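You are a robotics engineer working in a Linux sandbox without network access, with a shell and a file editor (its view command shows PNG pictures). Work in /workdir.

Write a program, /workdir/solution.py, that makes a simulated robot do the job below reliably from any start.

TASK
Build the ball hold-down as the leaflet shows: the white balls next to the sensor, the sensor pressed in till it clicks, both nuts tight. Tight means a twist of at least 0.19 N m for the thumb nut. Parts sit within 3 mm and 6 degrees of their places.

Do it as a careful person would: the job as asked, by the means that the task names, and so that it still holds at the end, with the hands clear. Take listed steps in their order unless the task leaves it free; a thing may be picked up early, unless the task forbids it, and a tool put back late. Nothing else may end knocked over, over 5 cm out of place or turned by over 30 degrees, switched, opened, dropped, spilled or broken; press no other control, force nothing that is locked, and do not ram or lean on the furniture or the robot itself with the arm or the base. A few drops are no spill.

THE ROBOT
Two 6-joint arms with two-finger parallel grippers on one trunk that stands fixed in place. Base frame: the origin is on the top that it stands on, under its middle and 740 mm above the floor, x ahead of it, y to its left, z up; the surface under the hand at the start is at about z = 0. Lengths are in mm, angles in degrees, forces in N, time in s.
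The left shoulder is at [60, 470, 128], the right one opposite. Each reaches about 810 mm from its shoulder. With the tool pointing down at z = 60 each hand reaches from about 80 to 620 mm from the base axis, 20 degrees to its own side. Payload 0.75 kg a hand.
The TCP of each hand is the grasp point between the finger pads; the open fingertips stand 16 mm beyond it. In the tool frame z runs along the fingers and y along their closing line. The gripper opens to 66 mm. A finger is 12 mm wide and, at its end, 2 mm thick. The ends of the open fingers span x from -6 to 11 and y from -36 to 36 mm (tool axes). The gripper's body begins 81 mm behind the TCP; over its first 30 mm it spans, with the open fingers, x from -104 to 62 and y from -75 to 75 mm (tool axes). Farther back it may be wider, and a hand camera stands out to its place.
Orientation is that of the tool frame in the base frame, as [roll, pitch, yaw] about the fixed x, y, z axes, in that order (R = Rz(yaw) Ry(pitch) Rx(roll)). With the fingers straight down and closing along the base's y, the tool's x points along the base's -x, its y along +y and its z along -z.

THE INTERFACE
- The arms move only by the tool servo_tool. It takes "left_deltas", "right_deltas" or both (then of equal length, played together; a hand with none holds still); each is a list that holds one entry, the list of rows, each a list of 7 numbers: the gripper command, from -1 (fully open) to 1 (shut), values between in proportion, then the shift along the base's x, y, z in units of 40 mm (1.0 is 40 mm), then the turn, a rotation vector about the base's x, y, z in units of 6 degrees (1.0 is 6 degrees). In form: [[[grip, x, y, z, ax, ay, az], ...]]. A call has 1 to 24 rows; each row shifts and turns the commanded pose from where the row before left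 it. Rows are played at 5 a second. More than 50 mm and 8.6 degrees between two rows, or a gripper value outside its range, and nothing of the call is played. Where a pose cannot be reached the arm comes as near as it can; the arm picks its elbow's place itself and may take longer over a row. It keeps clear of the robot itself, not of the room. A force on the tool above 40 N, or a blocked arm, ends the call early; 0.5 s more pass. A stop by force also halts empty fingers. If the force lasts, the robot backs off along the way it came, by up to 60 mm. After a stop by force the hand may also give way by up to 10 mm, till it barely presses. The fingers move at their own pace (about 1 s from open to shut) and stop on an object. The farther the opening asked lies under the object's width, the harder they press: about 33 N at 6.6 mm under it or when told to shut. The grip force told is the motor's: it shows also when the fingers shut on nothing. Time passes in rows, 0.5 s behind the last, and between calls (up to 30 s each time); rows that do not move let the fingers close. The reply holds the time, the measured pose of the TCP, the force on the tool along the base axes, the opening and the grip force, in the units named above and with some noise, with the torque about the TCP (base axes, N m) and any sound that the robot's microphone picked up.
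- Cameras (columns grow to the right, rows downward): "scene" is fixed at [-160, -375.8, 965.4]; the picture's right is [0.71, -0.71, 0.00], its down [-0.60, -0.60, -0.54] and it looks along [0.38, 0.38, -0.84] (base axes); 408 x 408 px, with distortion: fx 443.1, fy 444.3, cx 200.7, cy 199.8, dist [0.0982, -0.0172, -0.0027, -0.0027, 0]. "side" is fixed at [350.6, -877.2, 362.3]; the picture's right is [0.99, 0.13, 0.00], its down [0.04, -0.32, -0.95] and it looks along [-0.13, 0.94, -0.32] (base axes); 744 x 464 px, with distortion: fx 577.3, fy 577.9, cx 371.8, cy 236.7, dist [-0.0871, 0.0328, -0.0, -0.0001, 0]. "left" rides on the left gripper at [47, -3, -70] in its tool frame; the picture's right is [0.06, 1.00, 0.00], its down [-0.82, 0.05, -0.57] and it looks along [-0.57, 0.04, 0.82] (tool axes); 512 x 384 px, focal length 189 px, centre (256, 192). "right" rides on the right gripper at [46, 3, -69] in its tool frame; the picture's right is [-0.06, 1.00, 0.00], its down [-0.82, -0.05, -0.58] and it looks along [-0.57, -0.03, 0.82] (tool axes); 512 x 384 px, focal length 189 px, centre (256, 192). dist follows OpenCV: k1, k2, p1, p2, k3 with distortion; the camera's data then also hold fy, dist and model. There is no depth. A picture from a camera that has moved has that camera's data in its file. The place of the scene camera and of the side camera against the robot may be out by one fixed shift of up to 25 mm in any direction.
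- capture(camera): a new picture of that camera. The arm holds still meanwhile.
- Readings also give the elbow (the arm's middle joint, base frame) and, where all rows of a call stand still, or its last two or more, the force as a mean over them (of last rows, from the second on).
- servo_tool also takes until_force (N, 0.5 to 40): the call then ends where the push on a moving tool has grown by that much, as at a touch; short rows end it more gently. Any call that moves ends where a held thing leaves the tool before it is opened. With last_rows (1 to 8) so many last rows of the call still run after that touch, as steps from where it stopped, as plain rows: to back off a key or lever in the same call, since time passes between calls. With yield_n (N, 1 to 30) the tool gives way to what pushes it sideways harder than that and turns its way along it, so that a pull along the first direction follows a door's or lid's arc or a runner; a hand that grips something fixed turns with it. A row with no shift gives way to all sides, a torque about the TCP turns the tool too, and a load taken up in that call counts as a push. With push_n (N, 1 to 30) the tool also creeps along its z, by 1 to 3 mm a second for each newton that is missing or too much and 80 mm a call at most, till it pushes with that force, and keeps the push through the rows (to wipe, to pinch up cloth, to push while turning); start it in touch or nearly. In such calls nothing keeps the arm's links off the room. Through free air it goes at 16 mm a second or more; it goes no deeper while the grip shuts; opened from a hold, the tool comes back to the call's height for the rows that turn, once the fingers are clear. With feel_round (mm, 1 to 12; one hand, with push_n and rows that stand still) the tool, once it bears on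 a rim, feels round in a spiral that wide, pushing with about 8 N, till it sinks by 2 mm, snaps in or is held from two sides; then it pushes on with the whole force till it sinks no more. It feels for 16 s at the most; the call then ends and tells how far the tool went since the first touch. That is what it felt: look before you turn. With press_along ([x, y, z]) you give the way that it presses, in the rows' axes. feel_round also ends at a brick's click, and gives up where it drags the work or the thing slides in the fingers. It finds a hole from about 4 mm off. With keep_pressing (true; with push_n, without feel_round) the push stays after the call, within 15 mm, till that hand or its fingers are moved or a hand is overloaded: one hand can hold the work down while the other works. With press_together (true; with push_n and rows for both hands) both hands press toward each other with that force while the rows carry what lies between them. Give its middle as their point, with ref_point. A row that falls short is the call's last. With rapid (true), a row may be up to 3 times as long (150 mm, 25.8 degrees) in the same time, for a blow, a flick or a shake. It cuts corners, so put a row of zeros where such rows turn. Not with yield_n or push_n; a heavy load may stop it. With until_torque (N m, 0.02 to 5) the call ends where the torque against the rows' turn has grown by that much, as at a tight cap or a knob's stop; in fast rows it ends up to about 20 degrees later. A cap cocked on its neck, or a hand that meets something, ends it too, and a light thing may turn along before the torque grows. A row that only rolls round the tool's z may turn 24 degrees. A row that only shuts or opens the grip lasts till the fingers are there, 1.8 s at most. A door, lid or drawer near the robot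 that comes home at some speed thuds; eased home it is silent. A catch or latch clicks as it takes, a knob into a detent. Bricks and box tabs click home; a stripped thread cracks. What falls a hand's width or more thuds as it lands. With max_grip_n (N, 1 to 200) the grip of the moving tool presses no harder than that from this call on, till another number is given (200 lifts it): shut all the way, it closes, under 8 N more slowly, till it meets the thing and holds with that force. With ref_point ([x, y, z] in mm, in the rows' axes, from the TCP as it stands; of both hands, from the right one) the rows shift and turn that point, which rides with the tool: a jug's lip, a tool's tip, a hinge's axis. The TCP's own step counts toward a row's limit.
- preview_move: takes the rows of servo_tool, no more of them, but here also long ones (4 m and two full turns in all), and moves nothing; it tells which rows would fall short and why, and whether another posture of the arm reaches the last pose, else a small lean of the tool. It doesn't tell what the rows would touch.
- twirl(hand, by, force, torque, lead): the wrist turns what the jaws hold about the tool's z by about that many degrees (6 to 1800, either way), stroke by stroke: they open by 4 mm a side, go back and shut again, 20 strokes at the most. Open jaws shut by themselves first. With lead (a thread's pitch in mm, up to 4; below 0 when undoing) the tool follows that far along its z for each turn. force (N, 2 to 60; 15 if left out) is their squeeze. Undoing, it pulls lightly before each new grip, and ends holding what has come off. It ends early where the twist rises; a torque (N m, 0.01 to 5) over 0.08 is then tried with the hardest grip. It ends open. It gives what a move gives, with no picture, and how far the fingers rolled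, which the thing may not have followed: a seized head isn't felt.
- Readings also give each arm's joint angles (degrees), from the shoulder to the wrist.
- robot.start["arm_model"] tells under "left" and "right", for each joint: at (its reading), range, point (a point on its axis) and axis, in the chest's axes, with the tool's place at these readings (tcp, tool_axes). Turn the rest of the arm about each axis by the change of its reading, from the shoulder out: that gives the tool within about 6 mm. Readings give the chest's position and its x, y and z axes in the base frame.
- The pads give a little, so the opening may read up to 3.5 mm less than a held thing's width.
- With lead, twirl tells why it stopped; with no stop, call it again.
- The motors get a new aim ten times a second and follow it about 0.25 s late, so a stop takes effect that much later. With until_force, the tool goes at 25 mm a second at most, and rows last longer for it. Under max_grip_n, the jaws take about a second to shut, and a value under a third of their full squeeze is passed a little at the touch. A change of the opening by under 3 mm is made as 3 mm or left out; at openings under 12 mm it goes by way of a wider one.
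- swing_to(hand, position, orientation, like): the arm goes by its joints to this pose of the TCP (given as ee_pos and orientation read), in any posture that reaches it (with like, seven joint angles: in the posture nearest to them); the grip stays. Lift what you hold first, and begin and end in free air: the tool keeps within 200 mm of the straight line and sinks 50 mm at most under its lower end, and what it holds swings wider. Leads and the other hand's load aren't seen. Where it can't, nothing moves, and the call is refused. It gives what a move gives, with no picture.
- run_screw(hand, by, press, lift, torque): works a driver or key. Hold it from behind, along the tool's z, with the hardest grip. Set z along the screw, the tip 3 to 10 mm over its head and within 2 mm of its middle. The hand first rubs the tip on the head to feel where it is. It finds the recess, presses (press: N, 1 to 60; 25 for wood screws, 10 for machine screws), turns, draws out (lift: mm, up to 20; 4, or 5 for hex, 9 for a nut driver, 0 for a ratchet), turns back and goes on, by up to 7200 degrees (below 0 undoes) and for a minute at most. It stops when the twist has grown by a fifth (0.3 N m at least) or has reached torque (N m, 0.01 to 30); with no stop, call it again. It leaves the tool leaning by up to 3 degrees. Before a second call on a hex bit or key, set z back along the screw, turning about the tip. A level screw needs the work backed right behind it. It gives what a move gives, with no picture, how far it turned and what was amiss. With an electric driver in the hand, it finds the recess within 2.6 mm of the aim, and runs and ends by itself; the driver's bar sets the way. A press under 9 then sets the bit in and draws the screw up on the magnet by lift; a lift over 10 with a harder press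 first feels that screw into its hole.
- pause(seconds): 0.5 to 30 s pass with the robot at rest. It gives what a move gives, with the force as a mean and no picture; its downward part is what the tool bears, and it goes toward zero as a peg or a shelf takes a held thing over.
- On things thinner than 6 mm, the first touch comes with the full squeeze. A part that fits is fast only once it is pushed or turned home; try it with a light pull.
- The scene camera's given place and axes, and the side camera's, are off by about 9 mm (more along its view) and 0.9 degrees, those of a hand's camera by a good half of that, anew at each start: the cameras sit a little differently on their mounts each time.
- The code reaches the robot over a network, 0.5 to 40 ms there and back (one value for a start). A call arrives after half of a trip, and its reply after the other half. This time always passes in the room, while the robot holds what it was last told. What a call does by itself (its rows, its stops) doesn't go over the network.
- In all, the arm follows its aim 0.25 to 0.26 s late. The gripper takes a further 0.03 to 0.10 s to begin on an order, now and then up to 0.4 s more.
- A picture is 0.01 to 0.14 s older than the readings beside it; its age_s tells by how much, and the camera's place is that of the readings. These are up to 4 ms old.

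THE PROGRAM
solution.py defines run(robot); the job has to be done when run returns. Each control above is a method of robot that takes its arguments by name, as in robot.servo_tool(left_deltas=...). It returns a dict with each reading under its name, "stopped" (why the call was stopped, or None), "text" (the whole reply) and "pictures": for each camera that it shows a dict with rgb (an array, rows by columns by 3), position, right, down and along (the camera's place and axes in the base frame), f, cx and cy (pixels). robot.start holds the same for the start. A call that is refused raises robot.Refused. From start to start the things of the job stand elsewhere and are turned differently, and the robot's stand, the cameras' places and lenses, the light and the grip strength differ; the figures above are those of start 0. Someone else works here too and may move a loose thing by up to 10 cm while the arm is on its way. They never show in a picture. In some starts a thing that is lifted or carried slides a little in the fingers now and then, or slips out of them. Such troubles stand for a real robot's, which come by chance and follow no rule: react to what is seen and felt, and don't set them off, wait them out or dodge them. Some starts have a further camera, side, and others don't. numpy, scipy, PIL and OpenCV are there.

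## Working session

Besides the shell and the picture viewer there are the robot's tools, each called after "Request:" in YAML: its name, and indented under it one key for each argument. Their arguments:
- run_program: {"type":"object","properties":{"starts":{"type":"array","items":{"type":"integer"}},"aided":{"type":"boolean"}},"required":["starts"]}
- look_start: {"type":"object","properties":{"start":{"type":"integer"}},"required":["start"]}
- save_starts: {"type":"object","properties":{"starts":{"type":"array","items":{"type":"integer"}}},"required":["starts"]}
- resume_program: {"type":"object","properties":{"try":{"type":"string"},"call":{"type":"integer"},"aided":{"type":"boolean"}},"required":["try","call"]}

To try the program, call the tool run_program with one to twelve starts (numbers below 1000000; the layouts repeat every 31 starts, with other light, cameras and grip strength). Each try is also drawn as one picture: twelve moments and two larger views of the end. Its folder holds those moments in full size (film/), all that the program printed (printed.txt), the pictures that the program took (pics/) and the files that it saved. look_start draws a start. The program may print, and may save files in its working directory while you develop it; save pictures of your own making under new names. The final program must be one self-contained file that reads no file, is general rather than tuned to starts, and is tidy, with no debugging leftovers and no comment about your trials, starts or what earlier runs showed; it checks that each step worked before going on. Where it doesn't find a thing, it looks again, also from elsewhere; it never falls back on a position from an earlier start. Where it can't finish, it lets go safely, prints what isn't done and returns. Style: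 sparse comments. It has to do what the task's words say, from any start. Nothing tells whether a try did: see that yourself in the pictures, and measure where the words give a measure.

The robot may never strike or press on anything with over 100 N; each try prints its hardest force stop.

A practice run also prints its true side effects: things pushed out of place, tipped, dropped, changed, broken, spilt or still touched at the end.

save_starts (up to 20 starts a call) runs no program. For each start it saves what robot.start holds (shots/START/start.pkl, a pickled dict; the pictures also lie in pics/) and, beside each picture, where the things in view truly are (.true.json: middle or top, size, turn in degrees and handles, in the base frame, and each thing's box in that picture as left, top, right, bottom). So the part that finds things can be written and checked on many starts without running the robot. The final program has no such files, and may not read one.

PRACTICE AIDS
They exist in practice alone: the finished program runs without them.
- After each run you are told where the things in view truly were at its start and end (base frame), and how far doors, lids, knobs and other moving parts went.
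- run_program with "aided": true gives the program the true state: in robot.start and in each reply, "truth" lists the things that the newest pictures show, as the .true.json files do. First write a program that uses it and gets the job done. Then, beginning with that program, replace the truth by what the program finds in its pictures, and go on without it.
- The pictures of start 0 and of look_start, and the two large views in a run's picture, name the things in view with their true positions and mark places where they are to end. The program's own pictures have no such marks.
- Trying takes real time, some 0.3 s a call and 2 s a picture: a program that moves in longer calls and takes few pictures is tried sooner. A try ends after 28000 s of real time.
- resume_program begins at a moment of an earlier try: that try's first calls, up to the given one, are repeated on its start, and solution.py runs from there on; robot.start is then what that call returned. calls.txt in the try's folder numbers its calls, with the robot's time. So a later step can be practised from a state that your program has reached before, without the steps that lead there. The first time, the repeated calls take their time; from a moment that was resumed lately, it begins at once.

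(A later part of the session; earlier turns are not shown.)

```bash
cd /workdir; cat tools/cues.py tools/sens.py tools/load.py tools/det.py tools/det2.py tools/ed.py
```

```text
from load import *
def cues(view, s):
    out = s.R.T @ (view.C - s.p); a = np.arctan2(out[1], out[0]) + np.linspace(-1.1, 1.1, 9)
    nose = s.world([[9 * np.cos(b), 9 * np.sin(b), z] for b in a for z in range(-26, -11, 2)])
    ok = view.sees(nose) & (out[2] < 0 or outside_of(view.project(s.world(OUTLINES["sensor"][0])), 1)(view.project(nose)))
    light, warm = view.read(view.light, nose[ok]), view.read(view.warm, nose[ok])
    body = s.world([[13 * np.cos(b), 13 * np.sin(b), z] for b in a[1:-1] for z in (-6, -3, 0, 3, 6)])
    bl, bw = view.read(view.light, body), view.read(view.warm, body)
    dot=np.median(view.read(view.light, s.world(ring(3.5, 9.8))))/np.median(view.read(view.light, s.world(ring(8.5, 9.8))))
    if ok.sum()<3: light=warm=np.array([np.nan])
    return [out[2]/norm(out), ok.sum(), np.std(np.log(light+.1)), (warm > .3).mean(), np.percentile(bw,25), np.median(bl), dot, np.percentile(view.read(view.warm, s.world(ring(8.5, 9.8))),15)]
if __name__=='__main__':
  D=pickle.load(open('/workdir/v/sens.pkl','rb')); seen=set(); np.set_printoptions(formatter={'float':lambda x:'%5.2f'%x})
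  for d,n,vv,p,y in D:
    if d=='033_start3' and n>300 or d[:3]=='034' and d[-1] in '12345': continue
    v=View.__new__(View); vars(v).update(vv); o=[]
    for w in (0,np.pi):
        t,f=fit_standing(v,Thing('sensor',p,turn(2,y+w)@LYING),(8,5,3,2,1.5)); o.append(np.array([f.support]+cues(v,t)))
    print(d[1:3]+d[9:],n,*o)
from load import *
D=[]
for d in runs('033')+runs('034')+runs('036'):
  b=resumed(d); s0=state_of(d,0)
  T=[Thing(**t) for t in s0['things'] if t['kind']=='sensor']
  if len(T)!=1: print(d,'sensors',len(T)); continue
  t=T[0]; end=[m['n'] for m in b.marks if m['tag']=='close' and m['kind']=='sensor']; end=(end[1] if d=='036_start15' else end[0]) if end else max(b.V)
  for n,v in b.V.items():
    if n<=end and v.sees(t.p) and v.slant(t.p)<1.25: v.arm=None; D.append((d,n,{k:x for k,x in vars(v).items() if k!='truth'},t.p,t.yaw))
print(len(D))
pickle.dump(D,open('/workdir/v/sens.pkl','wb'))
from common import *
tile=grid
import time
exec(''.join(open(f).read() for f in sorted(glob.glob('/workdir/src/m[0-9]_*.py'))))
mark=lambda *a,**k:None
dump_state=lambda b:None
np.set_printoptions(suppress=True,linewidth=220,precision=2)
def unpack(r):
    r=dict(r); r['pictures']={k:{**p,'rgb':cv2.imdecode(p['rgb'],1)} for k,p in r.get('pictures',{}).items()}; return r
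class R_: pass
def load(d):
    L=pickle.load(open(f'/workdir/runs/{d}/log.pkl','rb')); r=R_(); r.start=unpack(L[0][2]); r.log=L
    r.arms={h:Arm(r,h) for h in('left','right')}; r.views=[a.view_of(r.start['pictures'][h]) for h,a in r.arms.items()]; r.truth={}; n=0
    for v in r.views: v.moved=np.zeros(6); v.age=0; v.n=0
    for name,k,rep in L:
        if name not in('start','mark'): n+=1
        for t in rep.get('truth') or []: r.truth[(t['name'],tuple(t['centre']))]=t
        if name=='capture':
            if k['camera'] in r.arms:
                a=r.arms[k['camera']]; p=unpack(rep)['pictures'][a.name]; v=a.view_of(p); v.moved=v.reading-(a.q-a.offset); v.age=p['age_s']; v.n=n; v.truth=rep.get('truth'); r.views.append(v)
        elif 'clock' in rep:
            for a in r.arms.values(): a.note(rep)
    r.truth=list(r.truth.values())
    c=[t for t in r.truth if t['name']=='ball carrier']
    if c: c=c[0]; yaw=c['yaw']*DEG; r.carrier=Frame(at(np.array(c['centre'])-19.5*turn(2,yaw)[:,0],26),yaw)
    return r
def runs(p): return sorted((os.path.basename(d) for d in glob.glob(f'/workdir/runs/{p}*')),key=lambda d:(d[:3],int(d.split('start')[1].split('_')[0])))
def calibrated(d):
    f=f'/workdir/v/cal_{d}.pkl'
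    if os.path.exists(f): x,fr=pickle.load(open(f,'rb')); r=load(d); [a.recalibrate(y) for a,y in zip(r.arms.values(),x)]; r.found=Frame(*fr)
    else:
        r=load(d); S=[]
        for v in r.views[:24]:
            sc,fr=spot_plate(v); si=fr and plate_sighting(v,fr.facing(r.carrier.yaw))
            if si: S.append(si)
        r.found,mis=calibrate(list(r.arms.values()),S,r.carrier); print(d,mis.round(1),r.found.origin-r.carrier.origin)
        pickle.dump(([np.r_[a.offset,a.mount[0]-a.drawn_mount[0],log_rot(a.drawn_mount[1].T@a.mount[1])] for a in r.arms.values()],(r.found.origin,r.found.yaw)),open(f,'wb'))
    for v in r.views: v.place()
    return r
def old005():
    L=pickle.load(open('/workdir/runs/005_start0/log.pkl','rb')); r=R_(); r.start=start(0); r.arms={h:Arm(r,h) for h in('left','right')}; V={}; S=[]
    r.carrier=Frame(np.array([332,59.5,26.]),-90*DEG)
    for e in L:
        if e['kind']=='cap' and e['h'] in r.arms:
            a=r.arms[e['h']]; a.note(e['r']); v=V[e['n']]=a.view_of(e['pictures'][e['h']]); sc,fr=spot_plate(v); si=fr and plate_sighting(v,fr.facing(r.carrier.yaw))
            if si: S.append(si)
    r.found,mis=calibrate(list(r.arms.values()),S,r.carrier)
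    for v in V.values(): v.place()
    r.V=V; return r
def overlay(v,outl,c,half=45,s=4,img=None):
    u=v.project(c); x0,y0=int(u[0])-half,int(u[1])-half
    im=v.rgb if img is None else np.dstack([np.clip(img,0,255).astype(np.uint8)]*3)
    im=cv2.warpAffine(im,np.array([[s,0,-x0*s],[0,s,-y0*s]],float),(2*half*s,2*half*s),flags=cv2.INTER_CUBIC); im=np.clip(im*1.25,0,255).astype(np.uint8)
    for o in outl:
        a,b,t,n=hull_walk(o)
        for p in ((o[a]*(1-t)+o[b]*t)-[x0,y0])*s: cv2.circle(im,(int(round(p[0])),int(round(p[1]))),1,(255,0,0),-1)
    return im
def loaded(d):
    """a run with its calibration as the program had it"""
    r=load(d); s=[k['state'] for n,k,_ in r.log if n=='mark' and k['tag']=='state'][0]
    for a,x in zip(r.arms.values(),s['arms']): a.q=a.q-a.offset+x['offset']; a.offset=x['offset']; a.mount=x['mount']
    for v in r.views: v.place()
    r.state=s; r.found=Frame(*s['carrier']); r.V={v.n:v for v in r.views}; return r
def label(im,t): im=np.ascontiguousarray(im).copy(); cv2.putText(im,str(t),(3,14),0,.5,(255,255,0)); return im
def pics(d,crop=None,s=1,gain=1.3,last=None,cols=4,name='a.png'):
    L=pickle.load(open(f'/workdir/runs/{d}/log.pkl','rb')); n=0; ims=[]
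    for nm,k,rep in L:
        if nm not in('start','mark'): n+=1
        if nm=='capture':
            im=list(unpack(rep)['pictures'].values())[0]['rgb']
            if crop: im=im[crop[1]:crop[3],crop[0]:crop[2]]
            ims.append((n,cv2.resize(np.clip(im*gain,0,255).astype(np.uint8),None,fx=s,fy=s,interpolation=cv2.INTER_CUBIC)))
    if last is not None: ims=[x for x in ims if x[0] in last] if isinstance(last,(list,tuple,range)) else ims[-last:]
    save(name,tile([label(i,n) for n,i in ims],cols))
exec(open('/workdir/src/dev.py').read()); log=lambda *a:None; np.set_printoptions(suppress=True,linewidth=220,precision=2)
def state_of(d,i=-1): return [k['state'] for n,k,_ in pickle.load(open(f'/workdir/runs/{d}/log.pkl','rb')) if n=='mark' and 'state' in k][i]
def resumed(d,s=None,n0=None):
    """bench in state s (default: the first in the run); views of the run by call number; marks"""
    L=pickle.load(open(f'/workdir/runs/{d}/log.pkl','rb')); b=load_state(None,s or state_of(d,0)); b.V={}; b.marks=[]; b.replies={}; n=n0 or 0
    for nm,k,rep in L:
        if nm=='mark': b.marks.append(k); continue
        if nm=='start': continue
        n+=1; b.replies[n]=(nm,k,rep)
        if nm=='capture':
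            for a in b.arms:
                if a.name==k['camera']: b.V[n]=a.view_of(unpack(rep)['pictures'][a.name]); b.V[n].truth=rep.get('truth')
        elif 'clock' in rep:
            for a in b.arms: a.note(rep)
    return b
def calls(d,lo,hi,b=None,names=()):
    b=b or resumed(d); ms={}
    for m in b.marks: ms.setdefault(m['n'],[]).append(m)
    for n in range(lo,hi+1):
        if n not in b.replies: break
        nm,k,rep=b.replies[n]
        if nm=='servo_tool':
            h='left' if 'left_deltas' in k else 'right'; a=b.arms[h=='right']; a.note(rep); p,R=a.pose()
            print(n,h[0],len(k[h+'_deltas'][0]),*[f'{x}={y}' for x,y in k.items() if 'deltas' not in x and 'along' not in x],'tips',np.round(p+R@[3,0,16],1),'tilt %.0f'%(np.arccos(-R[2,2])/DEG),'F',rep[h+'_wrist_force'],'w',rep[h+'_gripper_width'],rep.get('heard') or '',rep['stopped'] or '',*[(t['centre'],t['tilt']) for t in rep.get('truth') or [] if any(x in t['name'] for x in names)])
        else: print(n,nm,*k.values())
        for m in ms.get(n,[]): print('     ',*[f'{x}={np.round(y,2) if not isinstance(y,(str,dict,bool,np.bool_)) and y is not None else y}' for x,y in m.items() if x not in('state','held','n')])
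def show(b,ns,crop=None,s=1,cols=3,gain=1.3):
    ims=[]
    for n in ns:
        if n in b.V:
            im=b.V[n].rgb
            if crop: im=im[crop[1]:crop[3],crop[0]:crop[2]]
            ims.append(label(cv2.resize(np.clip(im*gain,0,255).astype(np.uint8),None,fx=s,fy=s,interpolation=cv2.INTER_CUBIC),n))
    save('a.png',tile(ims,min(cols,len(ims))))
def state_at(d,n): return [k['state'] for nm,k,_ in pickle.load(open(f'/workdir/runs/{d}/log.pkl','rb')) if nm=='mark' and 'state' in k and k['n']<=n][-1]
from load import *
import collections,sys
NM={'ball cup':'cup','steel ball':'steel','nylon ball':'white','thumb nut':'nut','ball cover':'cover'}
st=collections.defaultdict(lambda:[0,0,0]); miss=[];fp=[]; err=collections.defaultdict(list); T=0;N=0; never=[]
def crop(v,c,txt):
    im,_=v.chart(v.rgb,grid((c[0]-36,c[0]+36),(c[1]-36,c[1]+36),c[2],1)); im=np.clip(im*1.2,0,255).astype(np.uint8); cv2.putText(im,txt,(0,9),0,.33,(255,0,0)); return im
for d in runs('008'):
    r=calibrated(d); room=Room(); room.carrier=toward_bracket(r.found,r.views); room.leaflet=spot_leaflet(r.views,r.found); sh=r.found.origin-r.carrier.origin
    tr=[(NM[t['name']],np.array(t['centre'])+sh) for t in r.truth if t['name'] in NM]; hit=np.zeros(len(tr)); sens=[]
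    for k,v in enumerate(r.views):
        if k<2: continue
        t=time.time(); us=room.open_table(v); room.follow_tray(v); th=detect(v,us,[],room.tray); T+=time.time()-t; N+=1; used=set()
        for i,(kind,c) in enumerate(tr):
            m=[(norm((v.ground(v.project(x.p),c[2]+(6 if kind=='cup' else 0))-c)[:2]),j) for j,x in enumerate(th) if x.kind==kind]; e,j=min(m,default=(99,0))
            if e<13: used.add(j); st[kind][0]+=1; err[kind].append(e); hit[i]+=k<10
            elif v.sees(c+ring(18 if kind!='cover' else 32)).all() and v.slant(c)<1.1 and us(c): st[kind][1]+=1; miss.append(crop(v,c,f'{kind[:2]}{d[9:]}/{k}'))
        for j,x in enumerate(th):
            if j not in used:
                if x.kind=='sensor' and x.p[1]<-250: st['sensor'][0]+=1; sens.append((x.p.round().astype(int).tolist(),round(np.arctan2(-x.R[1,2],-x.R[0,2])/DEG),round(float(x.score),2)))
                else: st[x.kind][2]+=1; fp.append(crop(v,x.p,f'{x.kind[:2]}{d[9:]}/{k}'))
    print(d,[tr[i] for i in np.flatnonzero(hit==0)],sens)
print(dict(st),T/N,{k:np.percentile(v,[50,95]) for k,v in err.items()})
save('a.png',tile(miss[:60]+[np.zeros((72,72,3),np.uint8)]*(-len(miss[:60])%20+0)+fp[:60],20))
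from load import *
import collections,sys
NM={'ball cup':'cup','steel ball':'steel','nylon ball':'white','thumb nut':'nut','ball cover':'cover'}
st=collections.defaultdict(lambda:[0,0,0]); miss=[];fp=[]; why=collections.Counter()
def crop(v,c,txt):
    h=max(int(30*v.f/norm(c-v.C)),8); im=cv2.resize(overlay(v,[],c,h,3),(126,126)); cv2.putText(im,txt,(0,9),0,.36,(255,0,0)); return im
for d in sum((runs(p) for p in sys.argv[1].split(',')),[]):
    b=resumed(d); room=b.room
    for k,v in list(b.V.items())[:int(sys.argv[2])]:
        tr=[(NM[t['name']],np.array(t['centre'],float)) for t in v.truth if t['name'] in NM]
        if v.width<60: continue
        us=room.open_table(v); room.follow_tray(v); th=detect(v,us,[],room.tray); used=set()
        for i,(kind,c) in enumerate(tr):
            m=[(norm((v.ground(v.project(x.p),c[2]+(6 if kind=='cup' else 0))-c)[:2]),j) for j,x in enumerate(th) if x.kind==kind]; e,j=min(m,default=(99,0))
            if e<14: used.add(j); st[kind][0]+=1
            elif v.sees(c+ring(18 if kind!='cover' else 32)).all() and v.slant(c)<1.1 and us(c):
                st[kind][1]+=1
                g=[x for x in guesses(v,us) if x.kind==kind and norm((v.ground(v.project(x.p),c[2])-c)[:2])<16]
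                t,f=fit_standing(v,Thing(kind,v.ground(v.project(g[0].p),c[2]) if g and kind in BALLS else g[0].p if g else c+6*UP*(kind=='cup'),np.eye(3)))
                w='G'*(not g)+'S'*bool(f.support<=.6)+'L'*(not looks_like(v,t)); why[kind,w]+=1
                miss.append(crop(v,c,f'{kind[:2]}{d[9:]}/{k} {w} {f.support:.1f}'))
        for j,x in enumerate(th):
            if j not in used:
                if x.kind=='sensor' and x.p[1]<-200: st['sensor'][0]+=1
                else: st[x.kind][2]+=1; fp.append(crop(v,x.p,f'{x.kind[:2]}{d[9:]}/{k}'))
print(dict(st),why)
save('a.png',tile(miss[:75]+[np.zeros((126,126,3),np.uint8)]*(-len(miss[:75])%15+0)+fp[:45],15))
def sub(f,a,b):
    f='/workdir/src/'+f; s=open(f).read(); assert s.count(a)==1,(f,a,s.count(a)); open(f,'w').write(s.replace(a,b))
```

```bash
cd /workdir; cat src/m4_plan.py; cat src/m2_view.py
```

```text
# ---------------------------------------------------------------- keeping clear

LEAFLET_HALF_WIDTH, LEAFLET_SLOPE = 225., .3
TABLE = grid((-40, 580), (-560, 560), TRAY_TOP, CHART_STEP)


def gripper_cloud(opening):
    points = []
    for depth in (0, 6, 13, 22, 32, 44, 58, 76):
        for y in np.linspace(opening / 2, opening / 2 + 2.5 + .5 * depth, 2 if depth < 30 else 4):
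            for x in np.linspace(-4 - .17 * depth, 9 + .2 * depth, 2 if depth < 13 else 3):
                points += [[x, y, FINGERTIP - depth], [x, -y, FINGERTIP - depth]]
    camera = lattice([40, 62], [-22, 0, 22], [-80, -62])
    body = lattice(np.linspace(-104, 62, 7), np.linspace(-75, 75, 7), [-81])
    back = lattice(np.linspace(-120, 62, 6), [-70, -25, 25, 70], [-120, -155])
    back = back[(abs(back[:, 1]) > 50) | (back[:, 0] < -100) | (back[:, 0] > 50)]
    return np.vstack([points, camera, body, back, ring(45, -215, 8)])


def post_distance(X, xy, radius, top):
    return np.hypot(np.maximum(norm(X[..., :2] - xy[:2]) - radius, 0), np.maximum(X[..., 2] - top, 0))


def block_distance(X, frame, half_length, half_width, top):
    flat = np.maximum(abs(frame.local(X)[..., :2]) - [half_length, half_width], 0)
    return np.hypot(norm(flat), np.maximum(X[..., 2] - top, 0))


def trunk_distance(X):
    lean = np.clip(X[..., 2] - 130, 0, None) * .3
    pole = np.hypot(X[..., 0] + lean, X[..., 1]) - 24
    posts = (0, 53, 46), (0, 42, 112), (470, 80, 150), (-470, 80, 150)
    return np.min([pole] + [post_distance(X, np.array([60 * (y != 0), y]), r, top) for y, r, top in posts], axis=0)


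def leaflet_distance(X, leaflet):
    x, y, z = np.moveaxis(leaflet.local(X), -1, 0)
    gaps = np.stack([(LEAFLET_SLOPE * z - x) * .95, abs(y) - LEAFLET_HALF_WIDTH, z - 380], -1)
    return np.where((gaps > 0).any(-1), norm(np.maximum(gaps, 0)), gaps.max(-1))


class Room:
    """What stands on the table, as far as it is known."""

    def __init__(self):
        self.leaflet = Frame(np.array([400., 0., 0.]), 0.)
        self.carrier = None
        self.tray = None
        self.brown = np.zeros(TABLE.shape[:2], np.float32)
        self.things = []
        self.fitted = []

    def distance(self, X, ignore=()):
        """The least distance from each set of points (the last axis but one) to anything."""
        flat = X.reshape(-1, 3)
        d = np.minimum(trunk_distance(flat), leaflet_distance(flat, self.leaflet))
        low = flat[:, 2] < 110
        near = flat[low]
        if len(near):
            gaps = [d[low]] + [near[:, 2]] * ("table" not in ignore)
            posts = [post for thing in self.things if thing not in ignore for post in thing.posts()]
            if self.carrier and "plate" not in ignore:
                gaps.append(block_distance(near, self.carrier, 106, 53, PLATE_TOP))
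                gaps.append(block_distance(near, Frame(self.carrier.world(SOCKET), self.carrier.yaw), 19, 17, PLATE_TOP))
            if self.carrier and "studs" not in ignore:
                posts += [(stud, r, top) for stud in self.carrier.world(STUDS) for r, top in ((8, 39), (3, STUD_TOP))]
            if "fitted" not in ignore:
                posts += [post for thing in self.fitted for post in thing.placed(self.carrier).posts()]
            if self.tray and "tray" not in ignore:
                gaps.append(block_distance(near, self.tray, *TRAY, TRAY_TOP))
            lower, upper = near.min(0)[:2] - 60, near.max(0)[:2] + 60
            gaps += [post_distance(near, *post) for post in posts if ((post[0][:2] > lower) & (post[0][:2] < upper)).all()]
            d[low] = np.min(gaps, axis=0)
        return d.reshape(X.shape[:-1]).min(-1)

    def clearance(self, arm, q, cloud, ignore=()):
        """How near the arm comes to anything. What is ignored is so only for the fingertips."""
        p, R = arm.fk(q)
        X = p[..., None, :] + cloud @ flip(R)
        wrist = p - arm.hand * R[..., 2]
        elbow = arm.shoulder + arm.upper * (turn(2, q[..., 0]) @ turn(1, q[..., 1] + arm.crank))[..., 2]
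        forearm = wrist[..., None, :] + np.linspace(0, .6, 5)[:, None] * (elbow - wrist)[..., None, :]
        tips = cloud[:, 2] > -30
        return np.minimum(np.minimum(self.distance(X[..., tips, :], ignore), self.distance(X[..., ~tips, :]) - 3),
                          self.distance(forearm) - 40)

    def route(self, arm, goal, cloud, margin=22.):
        """A path through the joints' space that lifts or draws in as much as it needs to."""
        t = np.linspace(0, 1, 33)[:, None]
        ends = self.clearance(arm, np.array([arm.q, goal]), cloud)
        wanted = np.minimum(margin, np.minimum(ends[0] - 2 + 100 * t[:, 0], ends[1] - 2 + 100 * (1 - t[:, 0])))
        best = -np.inf, None
        for shoulder, elbow in ((0, 0), (-5, 0), (-10, 0), (-18, 5), (-25, 25), (-32, 15), (-40, 45), (-15, -10)):
            bump = np.clip(np.minimum(t, 1 - t) * 4, 0, 1)
            progress = np.clip((t - .12) / .76, 0, 1) if shoulder else t
            lift = np.array([0, shoulder, elbow, 0, -(shoulder + elbow) / 2, 0]) * DEG
            path = arm.meant + progress * (goal - arm.meant) + np.sin(bump * np.pi / 2) * lift
            span = np.sort([arm.q, goal], axis=0)
            path = np.clip(path, np.minimum(arm.limits[:, 0] + arm.offset, span[0]),
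                           np.maximum(arm.limits[:, 1] + arm.offset, span[1]))
            shortfall = (self.clearance(arm, path, cloud) - wanted).min()
            if shortfall > best[0]:
                best = shortfall, path
            if shortfall >= 0:
                break
        if best[0] < 6 - margin:
            raise Trouble("no clear way for the %s arm" % arm.name)
        return best[1]

    def open_table(self, view):
        """A test for the places where this view can show loose parts."""
        def usable(X):
            C, local = self.leaflet.local(view.C), self.leaflet.local(X)
            ahead, behind = LEAFLET_SLOPE * C[2] - C[0], local[..., 0] - LEAFLET_SLOPE * local[..., 2] + 8
            share = ahead / np.maximum(ahead + behind, 1)
            screened = (behind > 0) & (abs(C[1] + share * (local[..., 1] - C[1])) < LEAFLET_HALF_WIDTH)
            covered = np.zeros(X.shape[:-1], bool)
            for z in (0, PLATE_TOP):
                x, y, _ = np.moveaxis(self.carrier.local(view.C + (X - view.C) * (view.C[2] - z) / (view.C[2] - X[..., 2:])), -1, 0)
                covered |= ((abs(x) < 112) & (abs(y) < 59)) | ((abs(x - 128) < 23) & (abs(y) < 23))
            bases = np.min([norm(X[..., :2] - [60, y]) - 75 for y in (-470, 470)] + [norm(X[..., :2]) - 58], axis=0)
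            on_table = (X[..., 0] > -110) & (X[..., 0] < 680) & (abs(X[..., 1]) < 640)
            return on_table & ~screened & ~covered & (bases > 0)
        return usable

    def follow_carrier(self, view, held=None, reach=25.):
        """The carrier as this picture shows it, or None if it is not within reach of where it was."""
        seen = reach <= 25 and locate_carrier(view, self.carrier, self.fitted, held, .62)
        if not seen:
            rough = spot_plate(view)[1]
            frames = [Frame(frame.world([shift, 0, 0]), frame.yaw) for shift in range(-56, 57, 14)
                      for frame in ([self.carrier, rough.facing(self.carrier.yaw)] if rough else [self.carrier])]
            fits = [locate_carrier(view, frame, self.fitted, held, .45) for frame in frames
                    if norm(frame.origin - self.carrier.origin) < reach]
            seen = max(filter(None, fits), key=lambda fit: fit.score, default=None)
        if seen:
            self.carrier = Frame(at(seen.p, PLATE_TOP), seen.yaw)
        return seen

    def forget(self, thing):
        self.things = [other for other in self.things if other is not thing]

    def follow_tray(self, view):
        (top, seen), (foot, _) = view.chart(view.warm, TABLE), view.chart(view.warm, TABLE * [1, 1, 0])
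        seen &= self.open_table(view)(TABLE) & (view.slant(TABLE) < 1.3)
        change = .6 * seen * ((np.minimum(top, foot) > .2) - self.brown)
        self.brown += change
        if abs(change).sum() > 40:
            score, frame = best_match(self.brown, TABLE, tray_pattern, np.arange(0, 180, 3) * DEG)
            self.tray = Frame(at(frame.origin, 0), frame.yaw) if score > .2 else None

    def update(self, view):
        """Brings the loose parts in line with a picture."""
        usable = self.open_table(view)
        self.follow_tray(view)
        found = detect(view, usable, self.things, self.tray)

        def plain(X):
            return view.sees(X) & (view.slant(X) < 1.1) & usable(X)

        def apart(a, b):
            return norm(view.ground(view.project(b.p), a.p[2]) - a.p) if a.kind == b.kind else np.inf

        for known in list(self.things):
            match = min(found, key=lambda thing: apart(known, thing), default=None)
            if match and apart(known, match) < 18:
                found.remove(match)
                known.trust = min(known.trust + 1, 3)
                if match.seen_from < 1.3 * known.seen_from or apart(known, match) > 8:
                    known.p, known.R, known.seen_from = match.p, match.R, match.seen_from
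            elif plain(known.p + ring(20)).all():
                known.trust -= 1
                if known.trust <= 0:
                    self.things.remove(known)
        self.things += found

# ---------------------------------------------------------------- pictures

FINGER_SHAPE = np.array([[-3, -.5, 17], [10, -.5, 17], [-3, 3.5, 17], [10, 3.5, 17],
                         [-18, 1, -66], [20, 1, -52], [-18, 56, -66], [20, 46, -52]], float)
PIXELS = lattice(np.arange(4, 512, 6), np.arange(4, 384, 6))


@dataclass
class Frame:
    """A place and a yaw on the table."""
    origin: np.ndarray
    yaw: float = 0.

    def world(self, local):
        return self.origin + np.asarray(local, float) @ turn(2, self.yaw).T

    def local(self, world):
        return (world - self.origin) @ turn(2, self.yaw)

    def moved(self, x):
        return Frame(self.origin + [x[0], x[1], 0], self.yaw + x[2])

    def facing(self, yaw):
        return Frame(self.origin, yaw + wrap(2 * (self.yaw - yaw)) / 2)


class View:
    """A picture from a hand's camera, placed by its arm's calibration.

    Against the table's grey, light is the brightness, red the excess of red over blue, warm that as a share.
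    """

    def __init__(self, picture, arm, reading):
        self.rgb = np.ascontiguousarray(picture["rgb"])
        self.f = picture["f"]
        self.centre = np.array([picture["cx"], picture["cy"]]) - .5
        self.arm, self.reading, self.width = arm, reading, arm.width
        self.place()
        spots = PIXELS[self.open_at(PIXELS) & (self.ray(PIXELS)[:, 2] < -.6)].astype(int)
        colours = self.rgb[spots[:, 1], spots[:, 0]] + 1.
        tint = np.log(colours[:, 0] / colours[:, 2])
        greys = colours[abs(tint - np.median(tint)) < .2]
        red, green, blue = cv2.split((self.rgb / np.percentile(greys, 45, axis=0)).astype(np.float32))
        self.light = .3 * red + .59 * green + .11 * blue
        self.red = red - blue
        self.warm = self.red / (red + blue + .15)

    def place(self):
        self.tool = p, R = self.arm.fk(self.reading + self.arm.offset)
        self.C, self.R = p + R @ self.arm.mount[0], R @ self.arm.mount[1]
        hidden = np.zeros(self.rgb.shape[:2], np.uint8)
        for side in (-1, 1):
            finger = (FINGER_SHAPE + [0, self.width / 2, 0]) * [1, side, 1]
            outline = self.project(p + finger @ R.T)
            cv2.fillConvexPoly(hidden, cv2.convexHull(outline[np.isfinite(outline[:, 0])].astype(np.int32)), 1)
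            u = int(np.clip(outline[0, 0] + 110 * side, 0, hidden.shape[1]))
            hidden[195:, slice(0, u) if side < 0 else slice(u, None)] = 1
        self.free = cv2.dilate(hidden, np.ones((7, 7), np.uint8)) == 0

    def project(self, X, camera=None):
        C, R = camera or (self.C, self.R)
        q = (X - C) @ R
        return np.where(q[..., 2:] > 10, self.centre + self.f * q[..., :2] / np.maximum(q[..., 2:], 10), np.nan)

    def ray(self, uv):
        uv = np.asarray(uv, float)
        d = np.concatenate([(uv - self.centre) / self.f, np.ones(uv.shape[:-1] + (1,))], -1) @ self.R.T
        return d / norm(d)[..., None]

    def ground(self, uv, z):
        d = self.ray(uv)
        return self.C + d * (z - self.C[2]) / np.minimum(d[..., 2:], -1e-3)

    def open_at(self, uv):
        u, v = np.moveaxis(np.rint(np.nan_to_num(uv, nan=-1).clip(-1, 9999)).astype(int), -1, 0)
        rows, columns = self.free.shape
        inside = (u > 1) & (v > 1) & (u < columns - 2) & (v < rows - 2)
        return inside & self.free[np.clip(v, 0, rows - 1), np.clip(u, 0, columns - 1)]

    def sees(self, X):
        return self.open_at(self.project(X))

    def slant(self, X):
        return norm(X[..., :2] - self.C[:2]) / (self.C[2] - X[..., 2])

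    def read(self, image, X):
        return sample(image, np.nan_to_num(self.project(X)))

    def chart(self, image, X):
        """The picture laid on a grid of points, and which of these are in sight."""
        uv = np.nan_to_num(self.project(X), nan=-9).clip(-9, 9999).astype(np.float32)
        return cv2.remap(image, uv[..., 0], uv[..., 1], cv2.INTER_LINEAR), self.open_at(uv)


def grid(x, y, z, step):
    xs, ys = np.arange(*x, step), np.arange(*y, step)
    return lattice(xs, ys, [z]).reshape(len(xs), len(ys), 3)


def sample(image, uv, order=1):
    return map_coordinates(image, [uv[..., 1], uv[..., 0]], order=order, mode="nearest", prefilter=False)


def blur(image, sigma):
    return cv2.GaussianBlur(image, (0, 0), sigma)


def find_edges(image, uv, normals, span):
    """How far along each normal the image falls most steeply, and by how much."""
    s = np.arange(-span - 1, span + 1.01, .25)
    values = sample(image, uv[:, None] + s[:, None] * normals[:, None], 3)
    fall = values[:, :-4] - values[:, 4:]
    rows, best = np.arange(len(uv)), fall.argmax(1)
    k = np.clip(best, 1, fall.shape[1] - 2)
    a, b, c = fall[rows, k - 1], fall[rows, k], fall[rows, k + 1]
    return s[k + 2] + .25 * np.clip(.5 * (a - c) / (a - 2 * b + c - 1e-9), -1, 1), np.where(best == k, b, 0)


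def hull_walk(uv):
    """Evenly spaced places round the hull of some points: two corners, the share of each, the normal."""
    valid = np.flatnonzero(np.isfinite(uv[:, 0]))
    if len(valid) < 3:
        return np.zeros(0, int), np.zeros(0, int), np.zeros((0, 1)), np.zeros((0, 2))
    first = valid[cv2.convexHull(uv[valid].astype(np.float32), returnPoints=False)[:, 0]]
    second = np.roll(first, -1)
    sides = uv[second] - uv[first]
    lengths = norm(sides) + 1e-9
    ends = np.cumsum(lengths)
    marks = np.arange(.5, ends[-1], min(2.5, ends[-1] / 24 + 1e-3))
    k = np.searchsorted(ends, marks)
    normals = sides[k, ::-1] * [1, -1] / lengths[k, None]
    return first[k], second[k], 1 - ((ends[k] - marks) / lengths[k])[:, None], normals


@dataclass
class Fit:
    x: np.ndarray
    spread: np.ndarray
    matched: np.ndarray
    seen: np.ndarray
    total: np.ndarray

    @property
    def support(self):
        return self.matched.sum() / max(self.seen.sum(), 1)

    @property
    def exposure(self):
        return self.seen.sum() / max(self.total.sum(), 1)


def fit_outlines(view, shape, features, prior, spans, screens=()):
    """Fits convex outlines to edges. shape(x) gives each outline's points in the picture, and
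    features for each an image that is higher inside it and the least fall that counts as an edge."""
    prior = np.array(prior, float)
    x = np.zeros(len(prior))
    for span in spans:
        outlines = shape(x)
        nudged = [shape(x + 1e-3 * step) for step in np.diag(prior)]
        gaps, slopes, strong, owner, total = [], [], [], [], []
        for i, (corners, (image, least)) in enumerate(zip(outlines, features)):
            a, b, t, n = hull_walk(corners)
            uv = corners[a] * (1 - t) + corners[b] * t
            keep = np.all([view.open_at(uv)] + [clear(uv) for clear in screens], axis=0)
            total.append(len(uv))
            a, b, t, n, uv = a[keep], b[keep], t[keep], n[keep], uv[keep]
            gap, fall = find_edges(image, uv, n, span)
            gaps.append(gap)
            strong.append(fall > least)
            owner.append(np.full(len(uv), i))
            slopes.append(np.array([((o[i][a] * (1 - t) + o[i][b] * t - uv) * n).sum(1) for o in nudged]).T * 1e3)
        gaps, strong, owner = np.concatenate(gaps), np.concatenate(strong), np.concatenate(owner)
        J, step = np.nan_to_num(np.vstack(slopes)), np.zeros(len(x))
        for scale in np.geomspace(span, max(.3, span / 6), 6):
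            w = strong / (1 + ((gaps - J @ step) / scale) ** 2) / max(.3, span / 6) ** 2
            information = J.T * w @ J + np.eye(len(x))
            step = np.linalg.solve(information, J.T @ (w * gaps) - x / prior)
        x = x + step * prior
    matched = strong & (abs(gaps - J @ step) < .54 * span)
    return Fit(x, np.linalg.inv(information) * np.outer(prior, prior), np.bincount(owner, matched, len(total)),
               np.bincount(owner, minlength=len(total)), np.array(total))


def best_match(chart, X, pattern, yaws):
    """The score and frame with which a pattern of weights lies best on a chart."""
    best = 0., None
    for yaw in yaws:
        score = cv2.filter2D(chart, -1, pattern(yaw), borderType=cv2.BORDER_CONSTANT)
        cell = np.unravel_index(score.argmax(), score.shape)
        if score[cell] > best[0]:
            best = score[cell], Frame(X[cell].copy(), yaw)
    return best


def weights(parts):
    size = int(round(np.sqrt(len(parts[0][0]))))
    return sum(mask * weight / mask.sum() for mask, weight in parts).reshape(size, size).astype(np.float32)


def rectangle(half_length, half_width, z=0.):
    t = np.linspace(-1, 1, 9)
    return np.vstack([lattice(t * half_length, [-half_width, half_width], [z]),
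                      lattice([-half_length, half_length], t[1:-1] * half_width, [z])])


# ---------------------------------------------------------------- the carrier, the leaflet and the tray

PLATE_TOP, STUD_TOP = 26., 61.
HOLES = lattice([-54, 0, 54], [-27, 27], [0])
STUDS = lattice([-94, 94], [0], [0])
SOCKET = np.array([128., 0., 0.])
PLATE = [rectangle(106, 53)] + [hole + ring(16.1, 0, 48) for hole in HOLES]
BRACKET = np.vstack([lattice([107, 141.5], [-16.6, 16.6], [-13, 0]), lattice([144.4], [-13.6, 13.6], [-13, 0])])
CHART_STEP = 4


@lru_cache(maxsize=None)
def plate_pattern(yaw):
    reach = np.arange(-132, 133, CHART_STEP)
    X = lattice(reach, reach, [0]) @ turn(2, yaw)
    beyond = np.maximum(abs(X[:, 0]) - 106, abs(X[:, 1]) - 53)
    hole = norm(X[:, None] - HOLES).min(1)
    return weights([((beyond < -2) & (hole > 21), 1.), ((hole < 16) & (hole > 11), -.4),
                    ((beyond > 2) & (beyond < 12), -.6)])


def spot_plate(view):
    """Searches a picture for the carrier. Gives a score and a rough frame, either way round."""
    X = grid((-20, 600), (-420, 420), PLATE_TOP, CHART_STEP)
    light, seen = view.chart(blur(view.light, 1), X)
    seen &= view.slant(X) < 1.6
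    return best_match(np.clip(np.log(light + .05), -.1, .35) * seen, X, plate_pattern, np.arange(0, 180, 4) * DEG)


def plate_sighting(view, carrier):
    """The camera's pose against the empty carrier, with the weight that it deserves."""
    C, R = carrier.local(view.C), turn(2, -carrier.yaw) @ view.R

    def camera(x):
        axes = R @ exp_rot(x[3:])
        return axes @ R.T @ C + x[:3], axes

    fit = fit_outlines(view, lambda x: [view.project(part, camera(x)) for part in PLATE],
                       [(view.light, .06)] + [(-view.light, .06)] * 6, [20] * 3 + [.1] * 3, (7, 4, 2.5, 1.5))
    if fit.support < .7 or fit.exposure < .35 or fit.matched[1:].sum() < 60:
        return None
    spread = fit.spread + np.diag([.35] * 3 + [.002] * 3) ** 2
    return view, *camera(fit.x), np.linalg.cholesky(np.linalg.inv(spread))


def toward_bracket(carrier, views):
    """The carrier's frame, turned so that its x points to the black bracket."""
    patch = lattice([114, 120, 136, 142], [-13, 13], [0])
    shades = []
    for frame in (carrier, carrier.moved([0, 0, np.pi])):
        seen = [np.median(v.read(v.light, frame.world(patch))) for v in views if v.sees(frame.world(patch)).all()]
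        shades.append(np.median(seen) if seen else .65)
    return carrier.moved([0, 0, np.pi * (shades[1] < shades[0])])


def calibrate(arms, sightings, carrier):
    """Fits the joints' offsets, the cameras' mounts and the carrier's place. Also gives each sighting's misfit."""
    prior = np.r_[np.tile([1.2 * DEG] + [.6 * DEG] * 2 + [2 * DEG] * 3 + [5] * 3 + [.4 * DEG] * 3, len(arms)), 50, 50, .2]
    C, R, weight = (np.array([s[i] for s in sightings]) for i in (1, 2, 3))
    readings = np.array([s[0].reading for s in sightings])

    def misfit(x):
        x = x * prior
        frame, error = carrier.moved(x[-3:]), np.zeros((len(sightings), 6))
        for arm, y in zip(arms, x[:-3].reshape(-1, 12)):
            own = np.array([s[0].arm is arm for s in sightings])
            if own.any():
                p, T = arm.fk(readings[own] + y[:6])
                axes = turn(2, -frame.yaw) @ T @ arm.drawn_mount[1] @ exp_rot(y[9:])
                place = frame.local(p + T @ (arm.drawn_mount[0] + y[6:9]))
                error[own] = np.c_[place - np.einsum("nij,nj->ni", axes @ flip(R[own]), C[own]),
                                   log_rot(flip(R[own]) @ axes)]
        return np.einsum("nij,ni->nj", weight, error)

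    x = least_squares(lambda x: np.r_[misfit(x).ravel(), x], np.zeros(len(prior))).x
    x = least_squares(lambda x: np.r_[misfit(x).ravel(), x], x, loss="soft_l1", f_scale=1.5, max_nfev=15).x
    return (x * prior)[:-3].reshape(-1, 12), carrier.moved((x * prior)[-3:]), np.sqrt((misfit(x) ** 2).mean(1))


def leaflet_pattern(yaw):
    reach = np.arange(-264, 265, CHART_STEP)
    x, y, _ = (lattice(reach, reach, [0]) @ turn(2, yaw)).T
    y = abs(y)
    return weights([((x > 0) & (x < 24) & (y < 210), 1.), ((x < 0) & (x > -24) & (y < 210), -.85),
                    ((x > 0) & (x < 24) & (y > 215) & (y < 260), -.15)])


def spot_leaflet(views, carrier):
    """The middle and yaw of the leaflet's foot."""
    X = grid((330, 720), (-440, 440), 0, CHART_STEP)
    white, count = np.zeros(X.shape[:2], np.float32), np.zeros(X.shape[:2], np.float32)
    aside = (abs(carrier.local(X)[..., :2]) > [125, 72]).any(-1)
    for view in views:
        light, seen = view.chart(view.light, X)
        seen &= aside & (view.slant(X) < 2.2)
        white += seen * np.clip((light - 1.25) / .2, -1, 1)
        count += seen
    return best_match(white / np.maximum(count, 1), X, leaflet_pattern, np.arange(-24, 25, 2) * DEG)[1]



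TRAY, TRAY_TOP = np.array([75., 50.]), 12.


@lru_cache(maxsize=None)
def tray_pattern(yaw):
    reach = np.arange(-108, 109, CHART_STEP)
    beyond = (abs(lattice(reach, reach, [0]) @ turn(2, yaw))[:, :2] - TRAY).max(1)
    return weights([(beyond < 0, .5), ((beyond < 0) & (beyond > -12), .5), ((beyond > 0) & (beyond < 12), -.5)])
```

```bash
cd /workdir/tools; time python cues.py | head -120
```

```text
330 4 [ 1.00  0.33 63.00  0.34  0.00  0.50  1.76  0.41  0.34] [ 1.00 -0.33 72.00  0.19  0.25  0.50  1.75  1.03  0.37]
330 6 [ 1.00 -0.05 72.00  0.47  0.00  0.53  1.65  1.15  0.36] [ 1.00  0.05 72.00  0.08  0.00  0.53  1.65  1.07  0.29]
330 152 [ 0.95 -0.57 72.00  0.45  0.01  0.47  1.65  0.99  0.43] [ 0.54  0.58 59.00  0.03  0.00  0.47  1.65  1.45  0.03]
330 161 [ 1.00 -0.42 72.00  0.44  0.00  0.52  1.71  1.04  0.48] [ 0.78  0.42 63.00  0.04  0.00  0.52  1.71  1.56  0.02]
330 167 [ 0.96 -0.24 72.00  0.49  0.00  0.51  1.52  1.01  0.37] [ 0.71  0.23 70.00  0.05  0.00  0.51  1.52  1.26  0.03]
330 241 [ 0.93 -0.23 72.00  0.49  0.00  0.50  1.51  1.02  0.39] [ 0.71  0.23 70.00  0.06  0.00  0.50  1.51  1.22  0.03]
330 243 [ 0.93 -0.57 72.00  0.45  0.04  0.46  1.59  1.02  0.43] [ 0.53  0.58 59.00  0.02  0.00  0.46  1.57  1.50  0.03]
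330 288 [ 0.98 -0.63 72.00  0.40  0.03  0.42  1.83  0.98  0.39] [ 0.57  0.62 52.00  0.03  0.00  0.42  1.83  1.63  0.01]
331 6 [ 1.00 -0.11 72.00  0.44  0.03  0.53  1.55  1.11  0.39] [ 1.00  0.09 72.00  0.10  0.00  0.53  1.56  0.94  0.26]
331 175 [ 0.93  0.26 70.00  0.52  0.01  0.50  1.67  0.25  0.25] [ 0.94 -0.26 72.00  0.29  0.14  0.51  1.64  1.04  0.44]
331 183 [ 0.82  0.12 72.00  0.48  0.01  0.53  1.86  0.90  0.50] [ 0.97 -0.12 72.00  0.25  0.00  0.53  1.85  1.09  0.39]
331 200 [ 0.93  0.27 70.00  0.53  0.01  0.51  1.61  0.30  0.27] [ 1.00 -0.25 72.00  0.29  0.14  0.51  1.61  1.09  0.43]
332 4 [ 1.00  0.45  3.00  0.03  0.00  0.47  1.72  0.40  0.31] [ 1.00 -0.44 72.00  0.27  0.42  0.46  1.72  1.05  0.37]
332 6 [ 1.00  0.28 63.00  0.45  0.02  0.49  1.55  0.48  0.34] [ 1.00 -0.28 72.00  0.20  0.24  0.49  1.56  1.04  0.37]
332 249 [ 1.00  0.33 63.00  0.39  0.00  0.53  1.61  0.20  0.33] [ 0.90 -0.33 72.00  0.29  0.21  0.54  1.61  1.00  0.46]
333 4 [ 0.95 -0.12 72.00  0.60  0.00  0.56  1.49  1.19  0.43] [ 0.88  0.08 63.00  0.10  0.00  0.55  1.49  0.97  0.27]
333 183 [ 1.00  0.43 63.00  0.50  0.02  0.43  1.19  0.11  0.42] [ 0.94 -0.47 72.00  0.42  0.42  0.44  1.19  1.00  0.37]
333 189 [ 1.00  0.40 63.00  0.50  0.00  0.42  1.14  0.15  0.33] [ 0.93 -0.42 72.00  0.34  0.32  0.43  1.15  1.01  0.37]
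333 281 [ 0.97  0.41 63.00  0.51  0.02  0.43  1.08  0.14  0.32] [ 0.86 -0.43 72.00  0.36  0.32  0.43  1.08  1.00  0.38]
333 291 [ 0.00 -0.17 72.00  0.89  0.00 -0.33  1.41  1.01 -0.32] [ 0.12  0.05 72.00  0.33  0.00 -0.41  0.65  1.01 -0.54]
333 293 [ 0.94 -0.08 72.00  0.59  0.03  0.44  0.99  1.03  0.36] [ 0.96  0.02 72.00  0.09  0.00  0.44  0.99  1.09  0.24]
334 6 [ 1.00 -0.27 72.00  0.46  0.00  0.44  1.65  1.05  0.35] [ 0.79  0.27 66.00  0.05  0.00  0.44  1.66  1.68 -0.00]
335 4 [ 1.00  0.39 21.00  0.31  0.00  0.49  1.73  0.15  0.31] [ 1.00 -0.38 72.00  0.37  0.35  0.48  1.73  1.02  0.35]
335 6 [ 1.00  0.05 72.00  0.41  0.00  0.53  1.62  0.96  0.34] [ 1.00 -0.03 72.00  0.15  0.00  0.53  1.62  1.07  0.33]
340 4 [ 1.00  0.34 62.00  0.36  0.00  0.50  1.76  0.43  0.31] [ 1.00 -0.33 72.00  0.19  0.26  0.50  1.76  1.01  0.36]
340 6 [ 1.00 -0.05 72.00  0.42  0.00  0.54  1.65  1.09  0.36] [ 1.00  0.05 72.00  0.08  0.00  0.54  1.65  1.07  0.32]
340 167 [ 0.93 -0.57 72.00  0.48  0.01  0.46  1.59  1.01  0.45] [ 0.54  0.58 59.00  0.02  0.00  0.46  1.59  1.58  0.03]
361 6 [ 1.00 -0.11 72.00  0.47  0.01  0.53  1.58  1.18  0.40] [ 0.96  0.10 72.00  0.09  0.00  0.53  1.58  1.02  0.22]
361 239 [ 1.00 -0.32 72.00  0.37  0.00  0.59  1.75  0.98  0.52] [ 0.80  0.32 63.00  0.07  0.00  0.59  1.75  1.09  0.05]
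362 4 [ 1.00  0.45  1.00   nan  0.00  0.47  1.73  0.45  0.33] [ 1.00 -0.45 72.00  0.28  0.44  0.46  1.73  1.04  0.38]
362 6 [ 1.00  0.28 63.00  0.44  0.00  0.49  1.59  0.47  0.33] [ 1.00 -0.28 72.00  0.20  0.24  0.49  1.59  1.06  0.37]
362 144 [ 0.94  0.39 63.00  0.43  0.00  0.51  1.28  1.00  0.44] [ 0.92 -0.39  5.00  0.31  1.00  0.52  1.27  0.99  0.44]
362 159 [ 0.94  0.42 61.00  0.47  0.00  0.46  1.19  0.24  0.32] [ 0.89 -0.42 72.00  0.32  0.33  0.46  1.18  0.98  0.40]
362 238 [ 0.98  0.06 72.00  0.37  0.00  0.56  1.55  1.14  0.39] [ 1.00 -0.06 72.00  0.10  0.00  0.56  1.56  1.17  0.47]
363 4 [ 1.00 -0.13 72.00  0.59  0.04  0.54  1.46  1.15  0.41] [ 1.00  0.09 66.00  0.12  0.00  0.53  1.47  1.04  0.28]
363 265 [ 0.57  0.72 43.00  0.41  0.00  0.40  1.49  0.11  0.65] [ 0.45 -0.72 72.00  0.57  0.51  0.42  1.49  1.08  0.32]
364 6 [ 1.00 -0.27 72.00  0.46  0.00  0.47  1.66  1.05  0.36] [ 0.79  0.27 66.00  0.06  0.00  0.47  1.65  1.78  0.01]
364 39 [ 0.40 -0.70 72.00  0.45  0.10  0.39  1.51  1.10  0.33] [ 0.17  0.62  0.00   nan  0.00 -0.00  0.86  1.03  0.28]
364 166 [ 0.96 -0.69 72.00  0.40  0.01  0.42  1.44  1.06  0.41] [ 0.57  0.68 11.00  0.02  0.00  0.42  1.45  1.97  0.01]
364 200 [ 1.00 -0.60 72.00  0.49  0.03  0.39  1.45  1.02  0.37] [ 0.36  0.64 50.00  0.02  0.00  0.25  1.30  0.90  0.04]
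364 271 [ 0.95  0.77 37.00  0.31  0.00  0.48  1.76  0.14  0.65] [ 0.91 -0.78 72.00  0.66  0.72  0.47  1.77  1.14  0.44]
365 4 [ 1.00  0.39 27.00  0.39  0.00  0.49  1.78  0.27  0.32] [ 1.00 -0.38 72.00  0.36  0.33  0.49  1.78  1.01  0.37]
365 6 [ 1.00  0.06 72.00  0.42  0.00  0.54  1.59  1.15  0.36] [ 1.00 -0.04 72.00  0.13  0.00  0.54  1.59  1.02  0.36]
365 216 [ 1.00 -0.14 72.00  0.42  0.00  0.55  1.61  1.01  0.52] [ 0.77  0.10  6.00  0.05  0.00  0.55  1.61  1.03  0.40]
366 4 [ 0.94 -0.10 72.00  0.33  0.01  0.50  1.66  1.05  0.35] [ 1.00  0.09 72.00  0.04  0.00  0.49  1.66  1.19  0.29]
366 6 [ 0.87  0.19 71.00  0.37  0.01  0.51  1.68  0.61  0.40] [ 1.00 -0.19 72.00  0.15  0.12  0.51  1.67  1.09  0.36]
366 169 [ 1.00  0.53 61.00  0.45  0.00  0.47  1.58  0.14  0.51] [ 1.00 -0.53 72.00  0.42  0.50  0.47  1.57  1.01  0.45]
366 188 [ 1.00  0.39 63.00  0.42  0.00  0.48  1.69  0.20  0.41] [ 1.00 -0.39 72.00  0.30  0.28  0.48  1.68  1.01  0.43]
366 202 [ 1.00  0.57 52.00  0.35  0.00  0.47  1.62  0.13  0.04] [ 1.00 -0.59 27.00  0.47  0.74  0.46  1.62  1.02  0.44]
366 204 [ 1.00  0.41 61.00  0.44  0.00  0.46  1.56  0.28  0.34] [ 1.00 -0.40 72.00  0.30  0.35  0.46  1.57  1.01  0.39]
366 251 [ 1.00  0.07 72.00  0.38  0.00  0.54  1.66  1.00  0.41] [ 0.81 -0.07 72.00  0.14  0.00  0.54  1.67  1.05  0.44]
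367 4 [ 1.00  0.11 72.00  0.36  0.00  0.43  1.75  0.89  0.30] [ 1.00 -0.11 72.00  0.12  0.00  0.43  1.75  1.05  0.33]
367 206 [ 1.00 -0.43 40.00  0.37  0.00  0.45  1.42  0.98  0.40] [ 0.76  0.42 61.00  0.03  0.00  0.45  1.42  1.05  0.03]
367 208 [ 1.00 -0.10 72.00  0.45  0.00  0.40  1.36  1.01  0.29] [ 0.95  0.09 36.00  0.03  0.00  0.40  1.36  1.01  0.23]
3615 4 [ 1.00  0.07 72.00  0.29  0.03  0.57  1.69  0.88  0.40] [ 1.00 -0.08 72.00  0.08  0.00  0.57  1.69  1.08  0.40]
3615 6 [ 1.00 -0.25 72.00  0.40  0.03  0.56  1.86  1.03  0.44] [ 0.81  0.25 69.00  0.06  0.00  0.56  1.86  0.93  0.08]
3615 175 [ 0.93 -0.73 72.00  0.46  0.06  0.48  1.59  1.10  0.48] [ 0.54  0.72 48.00  0.04  0.00  0.48  1.59  2.16  0.04]
3615 192 [ 1.00 -0.21 72.00  0.48  0.00  0.53  1.59  1.04  0.43] [ 0.72  0.18 70.00  0.06  0.00  0.53  1.58  0.95  0.09]
real	0m3.560s
user	0m2.783s
sys	0m0.408s
```

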